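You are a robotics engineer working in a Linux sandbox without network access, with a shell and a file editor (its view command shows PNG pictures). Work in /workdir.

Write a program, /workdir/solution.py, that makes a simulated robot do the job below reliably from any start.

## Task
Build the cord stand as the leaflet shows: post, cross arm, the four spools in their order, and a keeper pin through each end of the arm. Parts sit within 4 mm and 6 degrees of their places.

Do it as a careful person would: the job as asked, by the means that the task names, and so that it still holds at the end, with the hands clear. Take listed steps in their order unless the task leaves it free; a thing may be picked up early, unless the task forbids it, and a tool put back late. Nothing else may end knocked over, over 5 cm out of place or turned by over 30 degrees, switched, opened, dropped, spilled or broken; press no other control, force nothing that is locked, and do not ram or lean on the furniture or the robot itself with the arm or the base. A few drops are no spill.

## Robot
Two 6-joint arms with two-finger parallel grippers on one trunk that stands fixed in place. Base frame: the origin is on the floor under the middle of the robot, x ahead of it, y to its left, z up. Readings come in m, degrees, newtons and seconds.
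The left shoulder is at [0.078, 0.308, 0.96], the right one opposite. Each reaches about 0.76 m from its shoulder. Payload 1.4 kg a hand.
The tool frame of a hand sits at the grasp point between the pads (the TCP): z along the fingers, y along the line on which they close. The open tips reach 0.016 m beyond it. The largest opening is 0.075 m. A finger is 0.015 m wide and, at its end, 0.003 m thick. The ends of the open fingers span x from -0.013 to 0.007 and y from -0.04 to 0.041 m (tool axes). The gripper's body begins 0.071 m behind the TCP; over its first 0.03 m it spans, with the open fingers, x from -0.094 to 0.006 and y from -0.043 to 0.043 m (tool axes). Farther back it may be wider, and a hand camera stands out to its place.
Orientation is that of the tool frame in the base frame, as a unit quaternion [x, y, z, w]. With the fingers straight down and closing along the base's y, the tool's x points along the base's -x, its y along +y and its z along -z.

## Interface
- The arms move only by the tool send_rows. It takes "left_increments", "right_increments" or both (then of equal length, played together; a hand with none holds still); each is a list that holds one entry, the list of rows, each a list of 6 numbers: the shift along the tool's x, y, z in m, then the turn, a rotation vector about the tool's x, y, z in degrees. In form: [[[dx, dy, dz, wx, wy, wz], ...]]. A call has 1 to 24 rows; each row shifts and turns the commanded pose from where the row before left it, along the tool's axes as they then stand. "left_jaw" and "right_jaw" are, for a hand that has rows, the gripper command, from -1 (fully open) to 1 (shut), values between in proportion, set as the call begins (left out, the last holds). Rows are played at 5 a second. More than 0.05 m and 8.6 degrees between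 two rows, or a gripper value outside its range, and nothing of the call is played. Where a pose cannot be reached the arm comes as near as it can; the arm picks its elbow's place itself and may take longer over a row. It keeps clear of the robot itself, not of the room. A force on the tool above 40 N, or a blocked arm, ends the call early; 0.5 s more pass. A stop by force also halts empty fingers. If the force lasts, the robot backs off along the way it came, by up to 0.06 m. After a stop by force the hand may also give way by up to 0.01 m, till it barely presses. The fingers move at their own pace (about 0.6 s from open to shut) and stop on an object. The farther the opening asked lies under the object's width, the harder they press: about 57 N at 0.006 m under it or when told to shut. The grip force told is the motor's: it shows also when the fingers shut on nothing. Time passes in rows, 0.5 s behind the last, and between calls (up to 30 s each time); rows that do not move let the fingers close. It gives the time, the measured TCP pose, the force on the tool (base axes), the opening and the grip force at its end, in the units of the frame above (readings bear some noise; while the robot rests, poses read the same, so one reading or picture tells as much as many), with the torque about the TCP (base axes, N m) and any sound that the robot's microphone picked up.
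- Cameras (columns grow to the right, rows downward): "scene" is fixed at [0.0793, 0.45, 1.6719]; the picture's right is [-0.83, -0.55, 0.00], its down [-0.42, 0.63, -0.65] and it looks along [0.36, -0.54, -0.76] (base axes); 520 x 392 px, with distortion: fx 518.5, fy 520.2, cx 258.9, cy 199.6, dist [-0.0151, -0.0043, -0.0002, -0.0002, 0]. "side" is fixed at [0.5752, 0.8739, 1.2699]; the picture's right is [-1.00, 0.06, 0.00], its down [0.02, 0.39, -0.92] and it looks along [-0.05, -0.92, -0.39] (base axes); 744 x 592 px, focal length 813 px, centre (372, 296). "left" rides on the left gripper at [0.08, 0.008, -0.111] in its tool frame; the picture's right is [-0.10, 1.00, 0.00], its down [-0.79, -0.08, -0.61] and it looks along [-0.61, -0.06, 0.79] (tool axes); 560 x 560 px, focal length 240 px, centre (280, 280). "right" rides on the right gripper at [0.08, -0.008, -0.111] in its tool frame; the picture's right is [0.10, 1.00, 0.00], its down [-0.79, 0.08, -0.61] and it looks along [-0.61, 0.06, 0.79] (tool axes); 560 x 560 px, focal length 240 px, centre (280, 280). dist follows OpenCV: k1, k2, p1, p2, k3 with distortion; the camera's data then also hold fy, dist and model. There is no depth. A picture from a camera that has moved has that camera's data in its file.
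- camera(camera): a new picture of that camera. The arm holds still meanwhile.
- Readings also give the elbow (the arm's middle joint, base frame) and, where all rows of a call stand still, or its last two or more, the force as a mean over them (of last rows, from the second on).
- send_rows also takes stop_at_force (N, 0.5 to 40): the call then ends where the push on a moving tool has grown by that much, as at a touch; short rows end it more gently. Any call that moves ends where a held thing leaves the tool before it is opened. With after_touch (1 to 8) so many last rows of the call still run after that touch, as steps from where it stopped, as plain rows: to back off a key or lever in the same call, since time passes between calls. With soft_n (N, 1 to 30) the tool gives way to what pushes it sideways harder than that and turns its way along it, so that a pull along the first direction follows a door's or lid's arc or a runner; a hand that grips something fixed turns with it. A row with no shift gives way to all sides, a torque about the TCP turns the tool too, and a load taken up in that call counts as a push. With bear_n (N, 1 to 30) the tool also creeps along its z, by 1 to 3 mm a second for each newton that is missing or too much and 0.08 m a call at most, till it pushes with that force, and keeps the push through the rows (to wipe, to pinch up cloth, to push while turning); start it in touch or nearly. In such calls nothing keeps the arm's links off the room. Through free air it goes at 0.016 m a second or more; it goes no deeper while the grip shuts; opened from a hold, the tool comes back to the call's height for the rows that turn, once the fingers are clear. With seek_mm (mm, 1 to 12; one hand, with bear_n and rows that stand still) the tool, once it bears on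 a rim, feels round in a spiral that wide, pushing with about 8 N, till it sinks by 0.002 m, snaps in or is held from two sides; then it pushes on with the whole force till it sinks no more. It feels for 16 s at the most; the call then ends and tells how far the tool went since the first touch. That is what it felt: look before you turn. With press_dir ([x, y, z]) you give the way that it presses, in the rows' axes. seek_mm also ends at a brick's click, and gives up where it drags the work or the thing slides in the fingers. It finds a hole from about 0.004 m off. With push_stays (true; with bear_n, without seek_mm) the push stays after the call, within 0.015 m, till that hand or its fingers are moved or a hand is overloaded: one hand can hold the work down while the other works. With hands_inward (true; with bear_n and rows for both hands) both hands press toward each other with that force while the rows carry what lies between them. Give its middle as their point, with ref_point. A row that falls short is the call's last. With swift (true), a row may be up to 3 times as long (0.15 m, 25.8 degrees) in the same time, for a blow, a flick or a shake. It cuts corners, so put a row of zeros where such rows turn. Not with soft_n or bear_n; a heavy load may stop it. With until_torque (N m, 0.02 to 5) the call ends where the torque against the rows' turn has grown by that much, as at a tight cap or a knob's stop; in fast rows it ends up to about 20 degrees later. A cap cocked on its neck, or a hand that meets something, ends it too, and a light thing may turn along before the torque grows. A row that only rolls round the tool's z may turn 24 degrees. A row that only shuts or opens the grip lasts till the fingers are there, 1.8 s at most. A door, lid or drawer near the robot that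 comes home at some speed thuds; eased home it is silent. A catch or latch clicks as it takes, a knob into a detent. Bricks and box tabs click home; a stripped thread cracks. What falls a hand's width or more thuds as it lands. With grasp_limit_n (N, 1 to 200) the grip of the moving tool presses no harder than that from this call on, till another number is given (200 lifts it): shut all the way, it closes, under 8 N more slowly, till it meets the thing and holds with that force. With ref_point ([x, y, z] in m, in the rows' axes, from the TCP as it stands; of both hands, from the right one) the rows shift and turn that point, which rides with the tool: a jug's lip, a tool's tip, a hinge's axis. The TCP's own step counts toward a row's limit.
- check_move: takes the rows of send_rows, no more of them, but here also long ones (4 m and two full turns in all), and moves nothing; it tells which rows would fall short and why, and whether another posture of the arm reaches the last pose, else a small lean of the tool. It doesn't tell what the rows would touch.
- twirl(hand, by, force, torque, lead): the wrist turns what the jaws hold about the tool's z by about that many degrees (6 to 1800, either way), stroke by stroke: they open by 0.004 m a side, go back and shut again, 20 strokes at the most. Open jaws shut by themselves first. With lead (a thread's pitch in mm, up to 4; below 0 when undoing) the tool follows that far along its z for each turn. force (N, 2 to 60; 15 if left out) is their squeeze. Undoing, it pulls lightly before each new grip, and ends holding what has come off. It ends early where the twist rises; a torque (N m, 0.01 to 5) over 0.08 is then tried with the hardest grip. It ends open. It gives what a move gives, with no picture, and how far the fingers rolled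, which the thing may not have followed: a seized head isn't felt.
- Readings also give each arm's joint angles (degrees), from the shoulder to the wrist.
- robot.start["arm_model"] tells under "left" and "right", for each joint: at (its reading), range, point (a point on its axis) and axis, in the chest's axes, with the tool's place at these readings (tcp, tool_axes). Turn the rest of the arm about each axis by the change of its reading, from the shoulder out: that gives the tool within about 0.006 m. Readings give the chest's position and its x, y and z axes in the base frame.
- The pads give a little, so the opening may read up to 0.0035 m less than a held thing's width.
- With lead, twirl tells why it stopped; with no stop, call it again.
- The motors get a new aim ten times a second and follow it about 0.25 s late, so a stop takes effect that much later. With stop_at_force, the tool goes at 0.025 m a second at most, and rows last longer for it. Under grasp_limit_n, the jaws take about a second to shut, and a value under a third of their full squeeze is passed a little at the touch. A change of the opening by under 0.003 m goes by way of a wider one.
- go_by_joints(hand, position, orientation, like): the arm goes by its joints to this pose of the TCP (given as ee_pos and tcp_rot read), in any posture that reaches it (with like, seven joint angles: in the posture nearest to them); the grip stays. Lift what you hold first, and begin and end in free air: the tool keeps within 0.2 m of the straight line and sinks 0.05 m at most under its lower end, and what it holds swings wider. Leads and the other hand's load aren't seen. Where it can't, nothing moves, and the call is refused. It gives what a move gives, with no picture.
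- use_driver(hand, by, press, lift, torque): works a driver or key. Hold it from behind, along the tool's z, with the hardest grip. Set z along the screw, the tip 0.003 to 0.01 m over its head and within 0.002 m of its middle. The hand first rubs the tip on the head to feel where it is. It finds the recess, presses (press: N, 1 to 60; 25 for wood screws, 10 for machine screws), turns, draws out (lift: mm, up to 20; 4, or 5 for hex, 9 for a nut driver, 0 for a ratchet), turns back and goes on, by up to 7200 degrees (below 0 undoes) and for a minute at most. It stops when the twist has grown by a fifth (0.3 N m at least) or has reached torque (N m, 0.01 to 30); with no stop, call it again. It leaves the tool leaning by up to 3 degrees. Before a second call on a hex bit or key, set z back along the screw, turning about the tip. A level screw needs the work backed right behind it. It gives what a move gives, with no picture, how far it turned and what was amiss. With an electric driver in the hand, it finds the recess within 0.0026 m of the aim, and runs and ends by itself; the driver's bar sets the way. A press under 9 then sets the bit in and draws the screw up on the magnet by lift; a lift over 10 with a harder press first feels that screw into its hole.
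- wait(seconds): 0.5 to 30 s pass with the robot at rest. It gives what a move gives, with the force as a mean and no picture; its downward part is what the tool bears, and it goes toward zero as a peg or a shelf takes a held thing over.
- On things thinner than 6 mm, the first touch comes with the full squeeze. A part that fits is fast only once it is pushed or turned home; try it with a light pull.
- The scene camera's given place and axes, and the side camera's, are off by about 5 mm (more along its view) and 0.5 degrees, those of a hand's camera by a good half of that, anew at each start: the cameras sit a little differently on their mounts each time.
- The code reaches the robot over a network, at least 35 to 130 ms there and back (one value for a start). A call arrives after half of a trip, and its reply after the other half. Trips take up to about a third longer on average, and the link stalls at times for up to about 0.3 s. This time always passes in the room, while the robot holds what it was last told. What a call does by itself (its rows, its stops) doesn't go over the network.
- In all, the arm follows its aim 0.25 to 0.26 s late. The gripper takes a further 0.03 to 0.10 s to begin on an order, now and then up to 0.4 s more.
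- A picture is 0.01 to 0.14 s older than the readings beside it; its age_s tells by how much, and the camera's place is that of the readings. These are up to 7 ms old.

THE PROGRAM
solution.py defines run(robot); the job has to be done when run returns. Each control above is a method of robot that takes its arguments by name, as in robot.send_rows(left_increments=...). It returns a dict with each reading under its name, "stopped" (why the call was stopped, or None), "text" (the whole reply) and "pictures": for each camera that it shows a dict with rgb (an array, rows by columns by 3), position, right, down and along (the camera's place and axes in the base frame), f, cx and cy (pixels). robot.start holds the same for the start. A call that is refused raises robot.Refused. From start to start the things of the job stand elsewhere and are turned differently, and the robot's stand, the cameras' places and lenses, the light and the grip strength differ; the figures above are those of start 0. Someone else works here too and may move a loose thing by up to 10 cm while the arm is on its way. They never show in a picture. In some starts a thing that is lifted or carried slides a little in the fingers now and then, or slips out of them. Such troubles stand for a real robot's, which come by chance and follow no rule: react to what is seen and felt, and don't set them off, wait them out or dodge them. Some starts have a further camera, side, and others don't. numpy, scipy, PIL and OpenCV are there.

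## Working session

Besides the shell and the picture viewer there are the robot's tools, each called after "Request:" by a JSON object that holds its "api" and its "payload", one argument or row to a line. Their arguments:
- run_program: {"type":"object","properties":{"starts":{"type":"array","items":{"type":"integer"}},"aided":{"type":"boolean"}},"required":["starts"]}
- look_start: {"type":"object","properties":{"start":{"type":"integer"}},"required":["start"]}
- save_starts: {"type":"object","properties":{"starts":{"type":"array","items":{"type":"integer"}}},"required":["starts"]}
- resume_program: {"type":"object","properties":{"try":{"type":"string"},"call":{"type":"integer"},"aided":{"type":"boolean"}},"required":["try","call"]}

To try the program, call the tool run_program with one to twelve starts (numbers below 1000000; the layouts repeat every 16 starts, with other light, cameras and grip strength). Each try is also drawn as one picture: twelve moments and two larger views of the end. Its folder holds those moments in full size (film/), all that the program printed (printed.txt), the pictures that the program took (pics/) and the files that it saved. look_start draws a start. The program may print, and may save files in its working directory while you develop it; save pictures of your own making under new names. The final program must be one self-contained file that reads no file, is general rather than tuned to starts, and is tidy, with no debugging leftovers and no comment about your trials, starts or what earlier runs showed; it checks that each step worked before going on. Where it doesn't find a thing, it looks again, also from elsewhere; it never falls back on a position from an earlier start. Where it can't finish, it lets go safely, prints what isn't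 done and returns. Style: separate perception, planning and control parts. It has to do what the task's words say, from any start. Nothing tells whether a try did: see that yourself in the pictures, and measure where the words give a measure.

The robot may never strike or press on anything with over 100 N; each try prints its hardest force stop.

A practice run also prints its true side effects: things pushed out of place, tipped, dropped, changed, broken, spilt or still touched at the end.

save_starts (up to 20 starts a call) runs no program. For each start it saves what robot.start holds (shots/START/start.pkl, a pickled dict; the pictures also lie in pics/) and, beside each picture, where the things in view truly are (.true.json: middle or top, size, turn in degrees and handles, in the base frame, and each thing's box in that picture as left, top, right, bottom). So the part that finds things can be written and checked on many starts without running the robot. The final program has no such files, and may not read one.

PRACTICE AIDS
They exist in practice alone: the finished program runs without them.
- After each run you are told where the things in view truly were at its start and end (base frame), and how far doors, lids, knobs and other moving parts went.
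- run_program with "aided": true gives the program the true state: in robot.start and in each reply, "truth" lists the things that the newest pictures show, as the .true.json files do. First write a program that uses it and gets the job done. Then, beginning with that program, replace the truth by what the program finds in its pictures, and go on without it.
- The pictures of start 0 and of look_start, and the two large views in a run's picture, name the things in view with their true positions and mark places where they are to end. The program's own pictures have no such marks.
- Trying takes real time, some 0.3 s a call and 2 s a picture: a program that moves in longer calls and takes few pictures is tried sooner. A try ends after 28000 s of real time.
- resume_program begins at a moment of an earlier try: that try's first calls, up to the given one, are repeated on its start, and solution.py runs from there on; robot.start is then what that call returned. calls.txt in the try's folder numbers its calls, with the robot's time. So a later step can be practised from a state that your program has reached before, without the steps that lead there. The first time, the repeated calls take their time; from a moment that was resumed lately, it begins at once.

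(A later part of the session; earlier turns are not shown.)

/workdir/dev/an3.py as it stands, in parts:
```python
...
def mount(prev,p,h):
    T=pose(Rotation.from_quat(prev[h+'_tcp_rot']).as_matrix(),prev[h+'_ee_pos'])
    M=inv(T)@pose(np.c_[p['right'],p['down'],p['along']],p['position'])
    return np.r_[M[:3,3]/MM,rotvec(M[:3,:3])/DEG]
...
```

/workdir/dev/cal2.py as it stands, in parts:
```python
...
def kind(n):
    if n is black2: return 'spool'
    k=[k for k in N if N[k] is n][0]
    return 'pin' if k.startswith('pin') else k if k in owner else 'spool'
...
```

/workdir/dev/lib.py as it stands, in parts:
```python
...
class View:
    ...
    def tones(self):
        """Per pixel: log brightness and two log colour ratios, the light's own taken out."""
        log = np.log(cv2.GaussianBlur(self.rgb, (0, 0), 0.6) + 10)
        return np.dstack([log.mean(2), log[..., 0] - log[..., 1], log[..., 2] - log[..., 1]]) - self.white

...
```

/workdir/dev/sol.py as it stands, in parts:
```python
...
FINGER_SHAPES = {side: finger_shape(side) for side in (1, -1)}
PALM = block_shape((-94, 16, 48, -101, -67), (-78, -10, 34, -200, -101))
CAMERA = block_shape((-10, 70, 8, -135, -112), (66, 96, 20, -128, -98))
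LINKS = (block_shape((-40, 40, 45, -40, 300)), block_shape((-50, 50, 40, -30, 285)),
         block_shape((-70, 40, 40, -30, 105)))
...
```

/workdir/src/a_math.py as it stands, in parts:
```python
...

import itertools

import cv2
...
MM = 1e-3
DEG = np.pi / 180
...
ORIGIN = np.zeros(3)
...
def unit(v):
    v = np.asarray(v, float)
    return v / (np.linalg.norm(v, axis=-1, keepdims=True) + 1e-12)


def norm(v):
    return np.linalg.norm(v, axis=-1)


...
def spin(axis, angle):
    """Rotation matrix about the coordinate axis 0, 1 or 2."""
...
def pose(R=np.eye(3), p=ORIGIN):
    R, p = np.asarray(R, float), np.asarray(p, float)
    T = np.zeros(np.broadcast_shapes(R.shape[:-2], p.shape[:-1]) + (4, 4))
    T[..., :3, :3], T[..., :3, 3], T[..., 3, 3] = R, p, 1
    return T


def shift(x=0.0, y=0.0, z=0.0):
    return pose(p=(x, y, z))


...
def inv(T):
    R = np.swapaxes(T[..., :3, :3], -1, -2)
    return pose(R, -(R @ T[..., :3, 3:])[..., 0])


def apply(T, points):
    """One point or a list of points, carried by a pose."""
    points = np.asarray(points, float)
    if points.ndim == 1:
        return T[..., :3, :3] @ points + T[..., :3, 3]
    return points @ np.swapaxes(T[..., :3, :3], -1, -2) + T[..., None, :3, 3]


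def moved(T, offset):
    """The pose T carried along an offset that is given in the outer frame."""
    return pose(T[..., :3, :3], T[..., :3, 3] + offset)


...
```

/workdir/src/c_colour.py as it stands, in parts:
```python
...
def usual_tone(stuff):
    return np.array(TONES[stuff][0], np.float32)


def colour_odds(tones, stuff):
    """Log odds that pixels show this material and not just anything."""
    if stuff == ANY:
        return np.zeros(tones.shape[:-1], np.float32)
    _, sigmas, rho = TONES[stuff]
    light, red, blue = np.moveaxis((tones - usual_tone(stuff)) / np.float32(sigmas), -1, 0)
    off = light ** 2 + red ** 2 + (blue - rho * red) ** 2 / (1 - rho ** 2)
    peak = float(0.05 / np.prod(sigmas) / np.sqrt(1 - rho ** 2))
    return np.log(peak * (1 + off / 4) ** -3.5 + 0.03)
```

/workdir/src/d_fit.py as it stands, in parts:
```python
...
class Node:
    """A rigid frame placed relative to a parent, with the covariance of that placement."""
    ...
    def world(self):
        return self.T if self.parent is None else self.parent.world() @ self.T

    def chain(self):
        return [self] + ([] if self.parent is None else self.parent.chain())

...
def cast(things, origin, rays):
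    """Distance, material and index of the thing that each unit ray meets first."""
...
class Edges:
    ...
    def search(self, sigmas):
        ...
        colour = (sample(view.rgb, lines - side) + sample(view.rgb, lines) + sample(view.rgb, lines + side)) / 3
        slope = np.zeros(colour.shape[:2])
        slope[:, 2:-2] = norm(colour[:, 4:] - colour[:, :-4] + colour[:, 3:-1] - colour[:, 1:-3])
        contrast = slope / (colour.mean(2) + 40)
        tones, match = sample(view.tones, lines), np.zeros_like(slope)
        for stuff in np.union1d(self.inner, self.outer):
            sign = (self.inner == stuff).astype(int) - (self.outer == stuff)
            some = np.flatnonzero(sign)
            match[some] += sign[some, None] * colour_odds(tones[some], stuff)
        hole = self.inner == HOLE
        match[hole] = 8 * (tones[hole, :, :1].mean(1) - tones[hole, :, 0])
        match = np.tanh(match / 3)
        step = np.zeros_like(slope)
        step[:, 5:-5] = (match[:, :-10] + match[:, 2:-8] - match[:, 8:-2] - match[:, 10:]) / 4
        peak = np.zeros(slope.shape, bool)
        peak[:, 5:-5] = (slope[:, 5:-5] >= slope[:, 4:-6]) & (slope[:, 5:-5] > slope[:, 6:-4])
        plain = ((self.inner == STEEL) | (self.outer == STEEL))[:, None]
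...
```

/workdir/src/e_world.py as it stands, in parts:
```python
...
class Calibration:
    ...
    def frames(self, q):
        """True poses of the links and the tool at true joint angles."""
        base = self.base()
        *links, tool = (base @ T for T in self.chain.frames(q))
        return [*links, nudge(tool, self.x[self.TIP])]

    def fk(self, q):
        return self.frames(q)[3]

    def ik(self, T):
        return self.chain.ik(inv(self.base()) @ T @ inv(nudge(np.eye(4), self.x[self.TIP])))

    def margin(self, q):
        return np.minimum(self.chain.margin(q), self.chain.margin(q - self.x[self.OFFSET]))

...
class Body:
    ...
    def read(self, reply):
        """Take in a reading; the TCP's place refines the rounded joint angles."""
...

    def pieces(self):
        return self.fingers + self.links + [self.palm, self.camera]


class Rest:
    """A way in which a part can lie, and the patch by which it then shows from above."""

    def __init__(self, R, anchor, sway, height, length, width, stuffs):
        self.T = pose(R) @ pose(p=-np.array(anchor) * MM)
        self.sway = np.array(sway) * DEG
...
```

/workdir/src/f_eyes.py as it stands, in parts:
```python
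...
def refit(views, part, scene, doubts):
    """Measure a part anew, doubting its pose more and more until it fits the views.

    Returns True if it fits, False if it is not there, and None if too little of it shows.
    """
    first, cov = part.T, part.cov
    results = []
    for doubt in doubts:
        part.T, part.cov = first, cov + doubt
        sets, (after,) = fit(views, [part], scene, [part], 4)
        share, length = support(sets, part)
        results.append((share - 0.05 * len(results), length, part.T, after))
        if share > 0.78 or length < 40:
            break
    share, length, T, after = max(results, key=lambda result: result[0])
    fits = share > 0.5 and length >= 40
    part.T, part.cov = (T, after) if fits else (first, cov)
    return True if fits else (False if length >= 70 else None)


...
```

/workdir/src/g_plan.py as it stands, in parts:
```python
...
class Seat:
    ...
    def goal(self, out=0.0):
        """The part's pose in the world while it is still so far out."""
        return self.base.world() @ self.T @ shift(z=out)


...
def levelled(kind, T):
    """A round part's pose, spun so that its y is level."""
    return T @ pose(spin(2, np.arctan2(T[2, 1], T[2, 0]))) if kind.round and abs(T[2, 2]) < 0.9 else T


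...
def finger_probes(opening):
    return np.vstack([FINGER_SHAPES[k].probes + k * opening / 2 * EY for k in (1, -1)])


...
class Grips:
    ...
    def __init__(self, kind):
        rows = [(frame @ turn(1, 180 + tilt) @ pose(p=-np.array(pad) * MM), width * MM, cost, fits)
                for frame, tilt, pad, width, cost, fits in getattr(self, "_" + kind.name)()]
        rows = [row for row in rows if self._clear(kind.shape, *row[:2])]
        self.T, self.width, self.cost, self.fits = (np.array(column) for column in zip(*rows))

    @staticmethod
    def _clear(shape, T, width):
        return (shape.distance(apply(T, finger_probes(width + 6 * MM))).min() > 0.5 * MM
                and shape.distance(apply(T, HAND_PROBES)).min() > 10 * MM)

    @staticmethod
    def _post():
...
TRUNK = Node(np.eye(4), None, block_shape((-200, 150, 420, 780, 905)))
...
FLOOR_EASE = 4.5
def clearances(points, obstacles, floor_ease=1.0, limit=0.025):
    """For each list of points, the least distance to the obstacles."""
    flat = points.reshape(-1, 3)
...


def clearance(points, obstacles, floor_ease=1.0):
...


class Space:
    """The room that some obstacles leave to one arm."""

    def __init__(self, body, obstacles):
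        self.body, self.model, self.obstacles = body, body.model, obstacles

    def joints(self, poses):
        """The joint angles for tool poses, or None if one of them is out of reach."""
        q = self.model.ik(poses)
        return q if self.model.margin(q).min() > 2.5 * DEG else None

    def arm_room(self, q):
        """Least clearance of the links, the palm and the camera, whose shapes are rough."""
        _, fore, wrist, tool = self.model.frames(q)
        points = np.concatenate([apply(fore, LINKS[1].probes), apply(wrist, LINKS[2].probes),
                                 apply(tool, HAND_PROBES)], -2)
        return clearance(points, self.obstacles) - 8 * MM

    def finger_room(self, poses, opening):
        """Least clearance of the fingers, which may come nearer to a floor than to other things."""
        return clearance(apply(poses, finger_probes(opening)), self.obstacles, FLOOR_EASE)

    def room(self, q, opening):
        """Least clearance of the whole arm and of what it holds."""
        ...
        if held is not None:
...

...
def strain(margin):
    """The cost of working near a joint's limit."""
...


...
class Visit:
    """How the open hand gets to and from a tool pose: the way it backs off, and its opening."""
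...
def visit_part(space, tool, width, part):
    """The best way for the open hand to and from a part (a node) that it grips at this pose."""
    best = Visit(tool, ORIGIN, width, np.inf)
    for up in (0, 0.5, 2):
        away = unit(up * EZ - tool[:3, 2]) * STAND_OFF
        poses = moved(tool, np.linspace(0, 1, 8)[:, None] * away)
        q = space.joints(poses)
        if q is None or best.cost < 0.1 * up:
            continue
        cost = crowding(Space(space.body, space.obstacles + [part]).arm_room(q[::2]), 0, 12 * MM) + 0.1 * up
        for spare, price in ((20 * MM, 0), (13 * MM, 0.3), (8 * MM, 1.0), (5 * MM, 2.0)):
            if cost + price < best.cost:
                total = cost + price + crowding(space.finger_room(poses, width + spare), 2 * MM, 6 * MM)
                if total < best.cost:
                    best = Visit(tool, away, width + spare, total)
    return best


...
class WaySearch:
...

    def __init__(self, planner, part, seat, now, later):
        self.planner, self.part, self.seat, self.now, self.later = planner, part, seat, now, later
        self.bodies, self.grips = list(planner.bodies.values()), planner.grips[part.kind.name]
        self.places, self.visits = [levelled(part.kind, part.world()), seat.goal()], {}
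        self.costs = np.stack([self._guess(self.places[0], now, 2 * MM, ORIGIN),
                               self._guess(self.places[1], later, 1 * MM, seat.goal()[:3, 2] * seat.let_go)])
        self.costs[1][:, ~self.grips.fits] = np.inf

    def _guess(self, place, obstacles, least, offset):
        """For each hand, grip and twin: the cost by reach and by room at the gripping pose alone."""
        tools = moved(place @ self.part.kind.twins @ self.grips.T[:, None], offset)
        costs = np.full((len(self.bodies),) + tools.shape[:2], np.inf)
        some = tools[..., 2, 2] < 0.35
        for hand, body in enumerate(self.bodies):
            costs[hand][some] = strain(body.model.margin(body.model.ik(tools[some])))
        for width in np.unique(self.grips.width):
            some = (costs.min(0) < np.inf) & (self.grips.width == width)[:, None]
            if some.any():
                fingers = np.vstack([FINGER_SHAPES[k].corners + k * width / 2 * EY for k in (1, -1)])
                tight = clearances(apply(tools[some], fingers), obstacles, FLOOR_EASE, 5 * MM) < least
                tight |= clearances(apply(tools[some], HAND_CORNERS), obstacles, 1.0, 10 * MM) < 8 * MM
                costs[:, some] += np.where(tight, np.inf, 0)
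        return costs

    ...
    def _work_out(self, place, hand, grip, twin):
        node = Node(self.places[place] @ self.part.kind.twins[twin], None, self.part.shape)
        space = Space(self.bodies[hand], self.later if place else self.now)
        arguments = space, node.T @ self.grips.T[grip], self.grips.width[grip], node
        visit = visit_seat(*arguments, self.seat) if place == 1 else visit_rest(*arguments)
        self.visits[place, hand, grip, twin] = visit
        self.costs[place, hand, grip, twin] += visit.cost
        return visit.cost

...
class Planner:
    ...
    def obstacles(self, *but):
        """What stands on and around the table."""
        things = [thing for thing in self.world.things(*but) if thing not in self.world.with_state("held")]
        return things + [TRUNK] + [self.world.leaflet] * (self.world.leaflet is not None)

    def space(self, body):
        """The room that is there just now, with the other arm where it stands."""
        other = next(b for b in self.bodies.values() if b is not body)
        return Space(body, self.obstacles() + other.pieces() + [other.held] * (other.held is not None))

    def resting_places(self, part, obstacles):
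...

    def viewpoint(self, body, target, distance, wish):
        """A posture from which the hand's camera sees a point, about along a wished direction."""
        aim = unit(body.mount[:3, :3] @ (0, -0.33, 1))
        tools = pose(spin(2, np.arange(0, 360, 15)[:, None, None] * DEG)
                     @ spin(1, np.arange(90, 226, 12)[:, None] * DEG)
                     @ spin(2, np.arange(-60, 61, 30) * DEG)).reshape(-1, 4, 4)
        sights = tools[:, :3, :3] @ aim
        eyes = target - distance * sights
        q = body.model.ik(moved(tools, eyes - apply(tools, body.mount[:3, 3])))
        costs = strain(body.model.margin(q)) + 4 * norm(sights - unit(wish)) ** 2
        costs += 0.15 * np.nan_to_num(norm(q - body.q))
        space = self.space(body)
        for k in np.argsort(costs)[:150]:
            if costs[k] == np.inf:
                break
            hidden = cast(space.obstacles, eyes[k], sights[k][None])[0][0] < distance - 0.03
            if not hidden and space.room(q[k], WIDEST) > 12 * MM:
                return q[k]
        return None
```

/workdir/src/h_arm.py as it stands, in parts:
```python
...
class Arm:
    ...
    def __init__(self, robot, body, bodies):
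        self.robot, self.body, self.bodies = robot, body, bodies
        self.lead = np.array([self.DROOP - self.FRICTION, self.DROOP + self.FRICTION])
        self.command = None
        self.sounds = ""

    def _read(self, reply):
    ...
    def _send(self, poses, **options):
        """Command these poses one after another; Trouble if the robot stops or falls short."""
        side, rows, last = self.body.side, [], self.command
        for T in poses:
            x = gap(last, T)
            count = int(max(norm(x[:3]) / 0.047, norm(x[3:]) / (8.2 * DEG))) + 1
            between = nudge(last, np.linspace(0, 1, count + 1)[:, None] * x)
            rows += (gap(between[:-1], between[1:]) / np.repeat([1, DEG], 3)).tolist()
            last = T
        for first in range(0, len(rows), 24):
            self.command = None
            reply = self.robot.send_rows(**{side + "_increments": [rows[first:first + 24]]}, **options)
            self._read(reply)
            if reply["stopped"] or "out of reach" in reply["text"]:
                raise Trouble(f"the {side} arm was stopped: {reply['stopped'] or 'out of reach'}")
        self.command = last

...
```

View /workdir/runs/008_start18/ov/012.jpg

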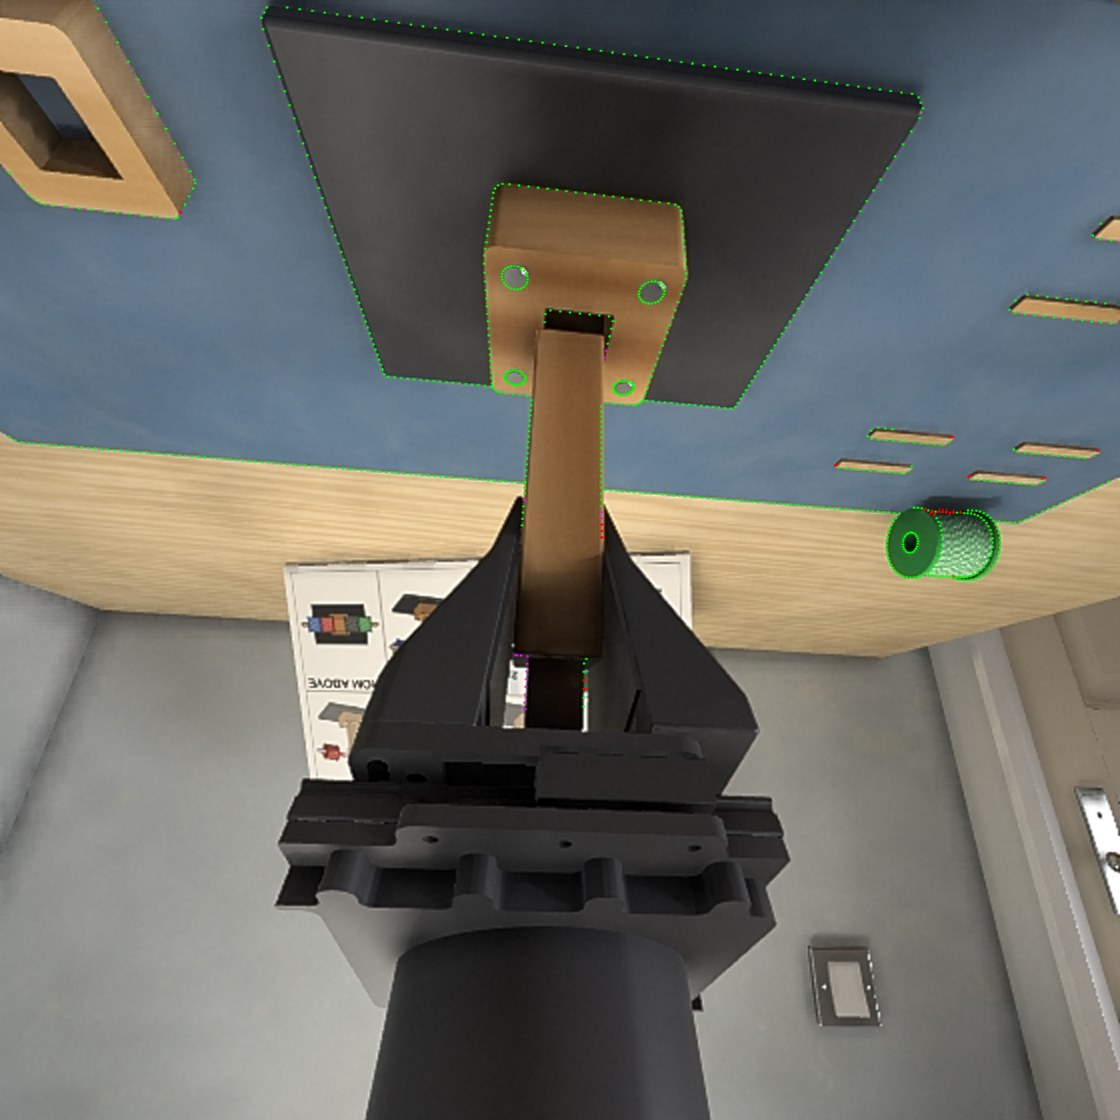

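```bash
cd /workdir; python - <<'EOF'
import re
def sub(f,a,b,n=1):
    s=open(f).read(); assert s.count(a)>=1,(f,a); open(f,'w').write(s.replace(a,b) if n==0 else s.replace(a,b,n))
# colours: shadows
sub('src/c_colour.py','''def colour_odds(tones, stuff):
    """Log odds that pixels show this material and not just anything."""''','''def colour_odds(tones, stuff, shaded=False):
    """Log odds that pixels show this material and not just anything; in shade, colours may be darker."""''')
sub('src/c_colour.py','''    off = light ** 2''','''    if shaded and norm(usual_tone(stuff)[1:]) > 0.2:
        light = np.maximum(light, 0.45 * light)
    off = light ** 2''')
sub('src/d_fit.py','colour_odds(tones[some], stuff)','colour_odds(tones[some], stuff, shaded=True)')
sub('src/f_eyes.py','results.append((share - 0.05 * len(results), length, part.T, after))','results.append((share - 0.1 * len(results), length, part.T, after))')
sub('src/e_world.py','''    def pieces(self):
        return self.fingers + self.links + [self.palm, self.camera]
''','''    def pieces(self):
        return self.fingers + self.links + [self.palm, self.camera]

    def pieces_at(self, q, opening):
        """The arm's pieces as they would stand in another posture."""
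        *links, tool = self.model.frames(q)
        fingers = [Node(tool @ shift(y=k * opening / 2), None, FINGER_SHAPES[k]) for k in (1, -1)]
        return fingers + [Node(T, None, shape) for T, shape in zip([*links, tool, tool], [*LINKS, PALM, CAMERA])]
''')
# planner
sub('src/g_plan.py','''        self.T, self.width, self.cost, self.fits = (np.array(column) for column in zip(*rows))
''','''        self.T, self.width, self.cost, self.fits = (np.array(column) for column in zip(*rows))

    def with_one_more(self, T, width):
        more = copy.copy(self)
        more.T, more.width = np.vstack([self.T, T[None]]), np.append(self.width, width)
        more.cost, more.fits = np.append(self.cost, 0), np.append(self.fits, True)
        return more
''')
sub('src/a_math.py','import itertools\n','import copy\nimport itertools\n')
sub('src/g_plan.py','''    """The room that some obstacles leave to one arm."""

    def __init__(self, body, obstacles):
        self.body, self.model, self.obstacles = body, body.model, obstacles
''','''    """The room that some obstacles leave to one arm; ease is added to the clearances."""

    def __init__(self, body, obstacles, ease=0.0):
        self.body, self.model, self.obstacles, self.ease = body, body.model, obstacles, ease
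''')
sub('src/g_plan.py','return clearance(points, self.obstacles) - 8 * MM','return clearance(points, self.obstacles) - 8 * MM + 2 * self.ease')
sub('src/g_plan.py','return clearance(apply(poses, finger_probes(opening)), self.obstacles, FLOOR_EASE)','return clearance(apply(poses, finger_probes(opening)), self.obstacles, FLOOR_EASE) + self.ease')
sub('src/g_plan.py','Space(space.body, space.obstacles + [part])','Space(space.body, space.obstacles + [part], space.ease)')
s=open('src/g_plan.py').read()
a=s.index('    def __init__(self, planner, part, seat, now, later):'); b=s.index('    def _guess(')
s=s[:a]+'''    def __init__(self, planner, part, seat, now, later):
        self.planner, self.part, self.seat, self.now, self.later = planner, part, seat, now, later
        self.bodies, self.grips = list(planner.bodies.values()), planner.grips[part.kind.name]
        self.places, self.visits, self.ease = [levelled(part.kind, part.world()), seat.goal()], {}, 0.0
        for hand, body in enumerate(self.bodies):
            if body.held is part:
                self.visits[0, hand, len(self.grips.T), 0] = Visit(body.tool.T, ORIGIN, body.opening, 0.0)
                self.grips, self.ease = self.grips.with_one_more(inv(part.T), body.opening + 1 * MM), 1.5 * MM
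        into_seat = self._guess(self.places[1], later, 1 * MM, seat.goal()[:3, 2] * seat.let_go)
        into_seat[:, ~self.grips.fits] = np.inf
        from_here = np.full_like(into_seat, np.inf) if self.visits else self._guess(self.places[0], now, 2 * MM, ORIGIN)
        self.costs = np.stack([from_here, into_seat])
        for key in self.visits:
            self.costs[key] = 0

'''+s[b:]
s=s.replace("obstacles, FLOOR_EASE, 5 * MM) < least\n","obstacles, FLOOR_EASE, 5 * MM) < least - self.ease\n")
s=s.replace("obstacles, 1.0, 10 * MM) < 8 * MM\n","obstacles, 1.0, 10 * MM) < 8 * MM - self.ease\n")
s=s.replace("space = Space(self.bodies[hand], self.later if place else self.now)","space = Space(self.bodies[hand], self.later if place else self.now, self.ease)")
a=s.index('    def viewpoint(')
s=s[:a]+'''    def viewpoint(self, body, points, distance, dislike, keep_off=()):
        """A posture from which the hand's camera sees some points, and its cost; (None, inf) if there is none.

        dislike gives the costs of lines of sight. keep_off are further obstacles, which hide nothing.
        """
        aim = unit(body.mount[:3, :3] @ (0, -0.33, 1))
        tools = pose(spin(2, np.arange(0, 360, 15)[:, None, None] * DEG)
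                     @ spin(1, np.arange(102, 226, 12)[:, None] * DEG)
                     @ spin(2, np.arange(-90, 91, 30) * DEG)).reshape(-1, 4, 4)
        sights = tools[:, :3, :3] @ aim
        eyes = np.mean(points, 0) - distance * sights
        q = body.model.ik(moved(tools, eyes - apply(tools, body.mount[:3, 3])))
        costs = strain(body.model.margin(q)) + dislike(sights) + 0.15 * np.nan_to_num(norm(q - body.q))
        screens = self.space(body).obstacles
        space = Space(body, screens + list(keep_off))
        for k in np.argsort(costs)[:250]:
            if costs[k] == np.inf:
                break
            to = points - eyes[k]
            if (cast(screens, eyes[k], unit(to))[0] > norm(to) - 0.02).all() and space.room(q[k], body.opening) > 12 * MM:
                return q[k], costs[k]
        return None, np.inf

    def watchpoint(self, body, holder, postures, points, axis):
        """Where a free hand can watch an insertion across the sight of the holder, who takes these postures."""
        own = unit(np.cross(axis, points[0] - holder.eye.world()[:3, 3]))
        swept = [piece for q in postures for piece in holder.pieces_at(q, holder.opening + 20 * MM)]

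        def dislike(sights):
            return 4 * (1 - norm(np.cross(own, np.cross(axis, sights)))) + 3 * (sights[:, 2] + 0.45) ** 2

        best, least = None, np.inf
        for distance, price in ((0.21, 0), (0.26, 0.5), (0.33, 1.2)):
            if least > price + 1:
                q, cost = self.viewpoint(body, points, distance, dislike, swept)
                best, least = (q, cost + price) if cost + price < least else (best, least)
        return best
'''
s=s.replace('''        return things + [TRUNK] + [self.world.leaflet] * (self.world.leaflet is not None)
''','''        return things + [TRUNK] + [self.world.leaflet] * (self.world.leaflet is not None)
''')
s=s.replace('''        other = next(b for b in self.bodies.values() if b is not body)
        return Space(body, self.obstacles() + other.pieces() + [other.held] * (other.held is not None))
''','''        other = self.other(body)
        return Space(body, self.obstacles() + other.pieces() + [other.held] * (other.held is not None))

    def other(self, body):
        return next(b for b in self.bodies.values() if b is not body)
''')
open('src/g_plan.py','w').write(s)
sub('src/h_arm.py','''            if reply["stopped"] or "out of reach" in reply["text"]:
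''','''            if "commanded pose is now the measured one" in f"{reply['stopped']} {reply['text']}":
                self.command = self.body.chain.fk(self.body.motors)
            if reply["stopped"] or "out of reach" in reply["text"]:
''')
sub('src/h_arm.py','        self.sounds = ""\n','')
EOF
grep -n "blocked" runs/008_start27/printed.txt | cut -c1-400; grep -v "joints allow" runs/008_start27/printed.txt | cut -c1-160 | sed -n 18,90p
```

```text
131:[ 79   156s p21] text stopped in row 6 (right hand): the arm was blocked; the commanded pose is now the measured one right joints allow a turn about the tool's z of: [10.0, -220.0] | stops so far: 1 | stopped in row 6 (right hand): the arm was blocked; the commanded pose is now the measured one
132:[ 79   156s p21] TROUBLE the right arm was stopped: stopped in row 6 (right hand): the arm was blocked; the commanded pose is now the measured one
133:Not done: the right arm was stopped: stopped in row 6 (right hand): the arm was blocked; the commanded pose is now the measured one
[ 21    60s p09] look right True 0.99 1996 [-0.4 -2.1 -1.  -0.2  0.1  0. ]
[ 21    60s p09]    measure cross arm loose True 0.76 61 [ 0.7  2.  -1.5  3.2 -0.9 -1.1]
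[ 22    63s p09]    reach 1 calls, miss [1. 0. 1.] [-0.   0.4 -0. ]
[ 23    63s p10] look right True 0.98 2090 [-0.7 -0.4  0.7 -0.   0.  -0.1]
[ 23    63s p10]    measure cross arm loose True 0.71 57 [ 0.4  0.2 -0.1 -0.2  0.6 -7.7]
[ 27    70s p10]    reach 4 calls, miss [-0.5  0.6 -0.4] [-0.1 -0.1 -0. ]
[ 28    72s p10]    jaws right (0,) 21.2
[ 31    77s p11] look right True 0.99 2224 [-0.4 -0.9 -0.1  0.4 -0.  -0.2]
[ 31    77s p11]    measure cross arm loose True 0.8 298 [-2.4 -3.1  0.7  0.2  0.3  8.7]
[ 31    77s p11]    measure post held True 0.85 214 [ 0.3  0.1  0.   0.1 -0.2 -0. ]
[ 33    81s p11]    reach 2 calls, miss [-0.4 -0.6 -0.1] [-0.  -0.1  0.2]
[ 34    81s p12] look right True 0.99 2282 [-0.8 -0.9  0.5 -0.   0.   0.2]
[ 34    81s p12]    measure post held True 0.82 173 [ 0.1  0.   0.  -0.  -0.1 -0. ]
[ 34    81s p12] aligned [ 0.7 -1.3 31.9]
[ 35    83s p12]    reach 1 calls, miss [ 0.3 -0.3 -0.2] [ 0.1 -0.1  0. ]
[ 36    83s p13] look right True 0.99 2282 [-0.4 -0.7  0.1  0.1 -0.   0.1]
[ 36    83s p13]    measure post held True 0.82 170 [ 0.  0.  0. -0. -0. -0.]
[ 36    83s p13] aligned [ 0.8 -1.2 32. ]
[ 37    85s p13]    reach 1 calls, miss [ 0.3 -0.6  0.3] [ 0.  -0.   0.1]
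[ 38    85s p14] look right True 0.99 2281 [-0.3 -0.5  0.3  0.   0.   0.1]
[ 38    85s p14]    measure post held True 0.81 166 [ 0.  -0.   0.  -0.  -0.1 -0. ]
[ 38    85s p14] aligned [ 0.8 -1.2 32.2]
[ 39    87s p14] entered [-0.2  0.2 20. ] [-1.8 -0.9 -1. ]
[ 40    90s p14] slid [-0.2  0.8  1.3] [-0.6 -0.4 -0.5]
[ 41    91s p14] pushed 7.5 [-1.7 -0.4 -1.7] [-1.1 -0.2  9.5]
[ 42    93s p14] pushed 15 [-3.2 -2.2 -2.7] [ 0.1  0.2 13.9]
[ 43    93s p15] look right True 0.98 2131 [-3.   1.8 -1.1 -0.2 -0.6  0.1]
[ 43    93s p15]    measure post held True 0.47 119 [-0. -0.  0.  0.  0.  0.]
[ 43    93s p15] seen [-0.5 -0.  -0.3]
[ 45    97s p15]    jaws right (np.float64(0.041999999999999996),) 42.0
[ 47   100s p16] look right True 0.99 2199 [ 1.6 -1.4  0.3  0.3  0.3 -0.1]
[ 47   100s p16]    measure post built True 0.98 211 [-0.  -0.3 -0.1 -0.   0.   0.1]
[ 47   100s p16] post True
[ 47   100s p16] result [-0.1 -0.3 -0.1 -0.   0.   0.1]
[ 47   100s p16] leg cross arm right True 1.9
[ 49   106s p16]    jaws right (np.float64(0.032),) 32.0
[ 50   106s p17] look right True 1.0 407 [-0.6 -1.5 -0.6  0.1 -0.1  0.3]
[ 50   106s p17]    measure cross arm loose True 0.96 739 [ 3.3 -0.2  1.3  0.4 -0.  -0.3]
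[ 54   114s p17]    reach 4 calls, miss [ 2.3 -0.4  3.7] [0.4 0.2 0.2]
[ 55   114s p18] look right True 1.0 345 [ 0.7 -1.   0.7  0.1  0.1  0.1]
[ 58   120s p18]    reach 3 calls, miss [ 0.4 -0.2  0.7] [ 0.1  0.1 -0. ]
[ 59   121s p18]    jaws right (0,) 11.2
[ 62   128s p19] look right True 1.0 1440 [-0.9 -0.3  0.1 -0.1 -0.2 -0. ]
[ 62   128s p19]    measure post built True 0.95 297 [-0.2 -0.   0.4  0.1  0.2 -0. ]
[ 62   128s p19]    measure cross arm held True 0.91 694 [ 0.4  0.3 -0.3  0.3  0.   2.3]
[ 68   139s p19]    reach 6 calls, miss [-1.3  0.5 -1.9] [-0.3  0.   0.5]
[ 69   139s p20] look right True 0.99 1370 [ 0.8 -0.1 -0.8 -0.   0.2  0.1]
[ 69   139s p20]    measure post built True 0.97 259 [ 0.4  0.2  0.1 -0.   0.  -0. ]
[ 69   139s p20]    measure cross arm held True 0.91 688 [0.1 0.1 0.  0.2 0.1 0.2]
[ 69   139s p20] aligned [ 1.4  2.1 22.2]
[ 74   147s p20]    reach 5 calls, miss [-0.7 -0.1 -1.3] [-0.2 -0.1  0.2]
[ 75   147s p21] look right True 1.0 1416 [ 0.3  0.5 -0.1 -0.1  0.   0.1]
[ 75   147s p21]    measure post built True 0.97 270 [ 0.   0.   0.   0.1 -0.  -0. ]
[ 75   147s p21]    measure cross arm held True 0.94 684 [0.  0.  0.  0.1 0.  0.1]
[ 75   147s p21] aligned [ 0.3  0.3 23.2]
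[ 76   150s p21] entered [-2.2  2.   5.9] [ 0.1  1.  -2.3]
[ 77   152s p21] slid [-2.2  0.2  2. ] [-1.3 -0.1 -2. ]
[ 78   154s p21] pushed 7.5 [-1.7 -1.2 -1.4] [-0.2 -0.6  7. ]
[ 79   156s p21] TROUBLE the right arm was stopped: stopped in row 6 (right hand): the arm was blocked; the commanded pose is now the measured one
Not done: the right arm was stopped: stopped in row 6 (right hand): the arm was blocked; the commanded pose is now the measured one
[ 79   156s p21] END cpu 29.15
```

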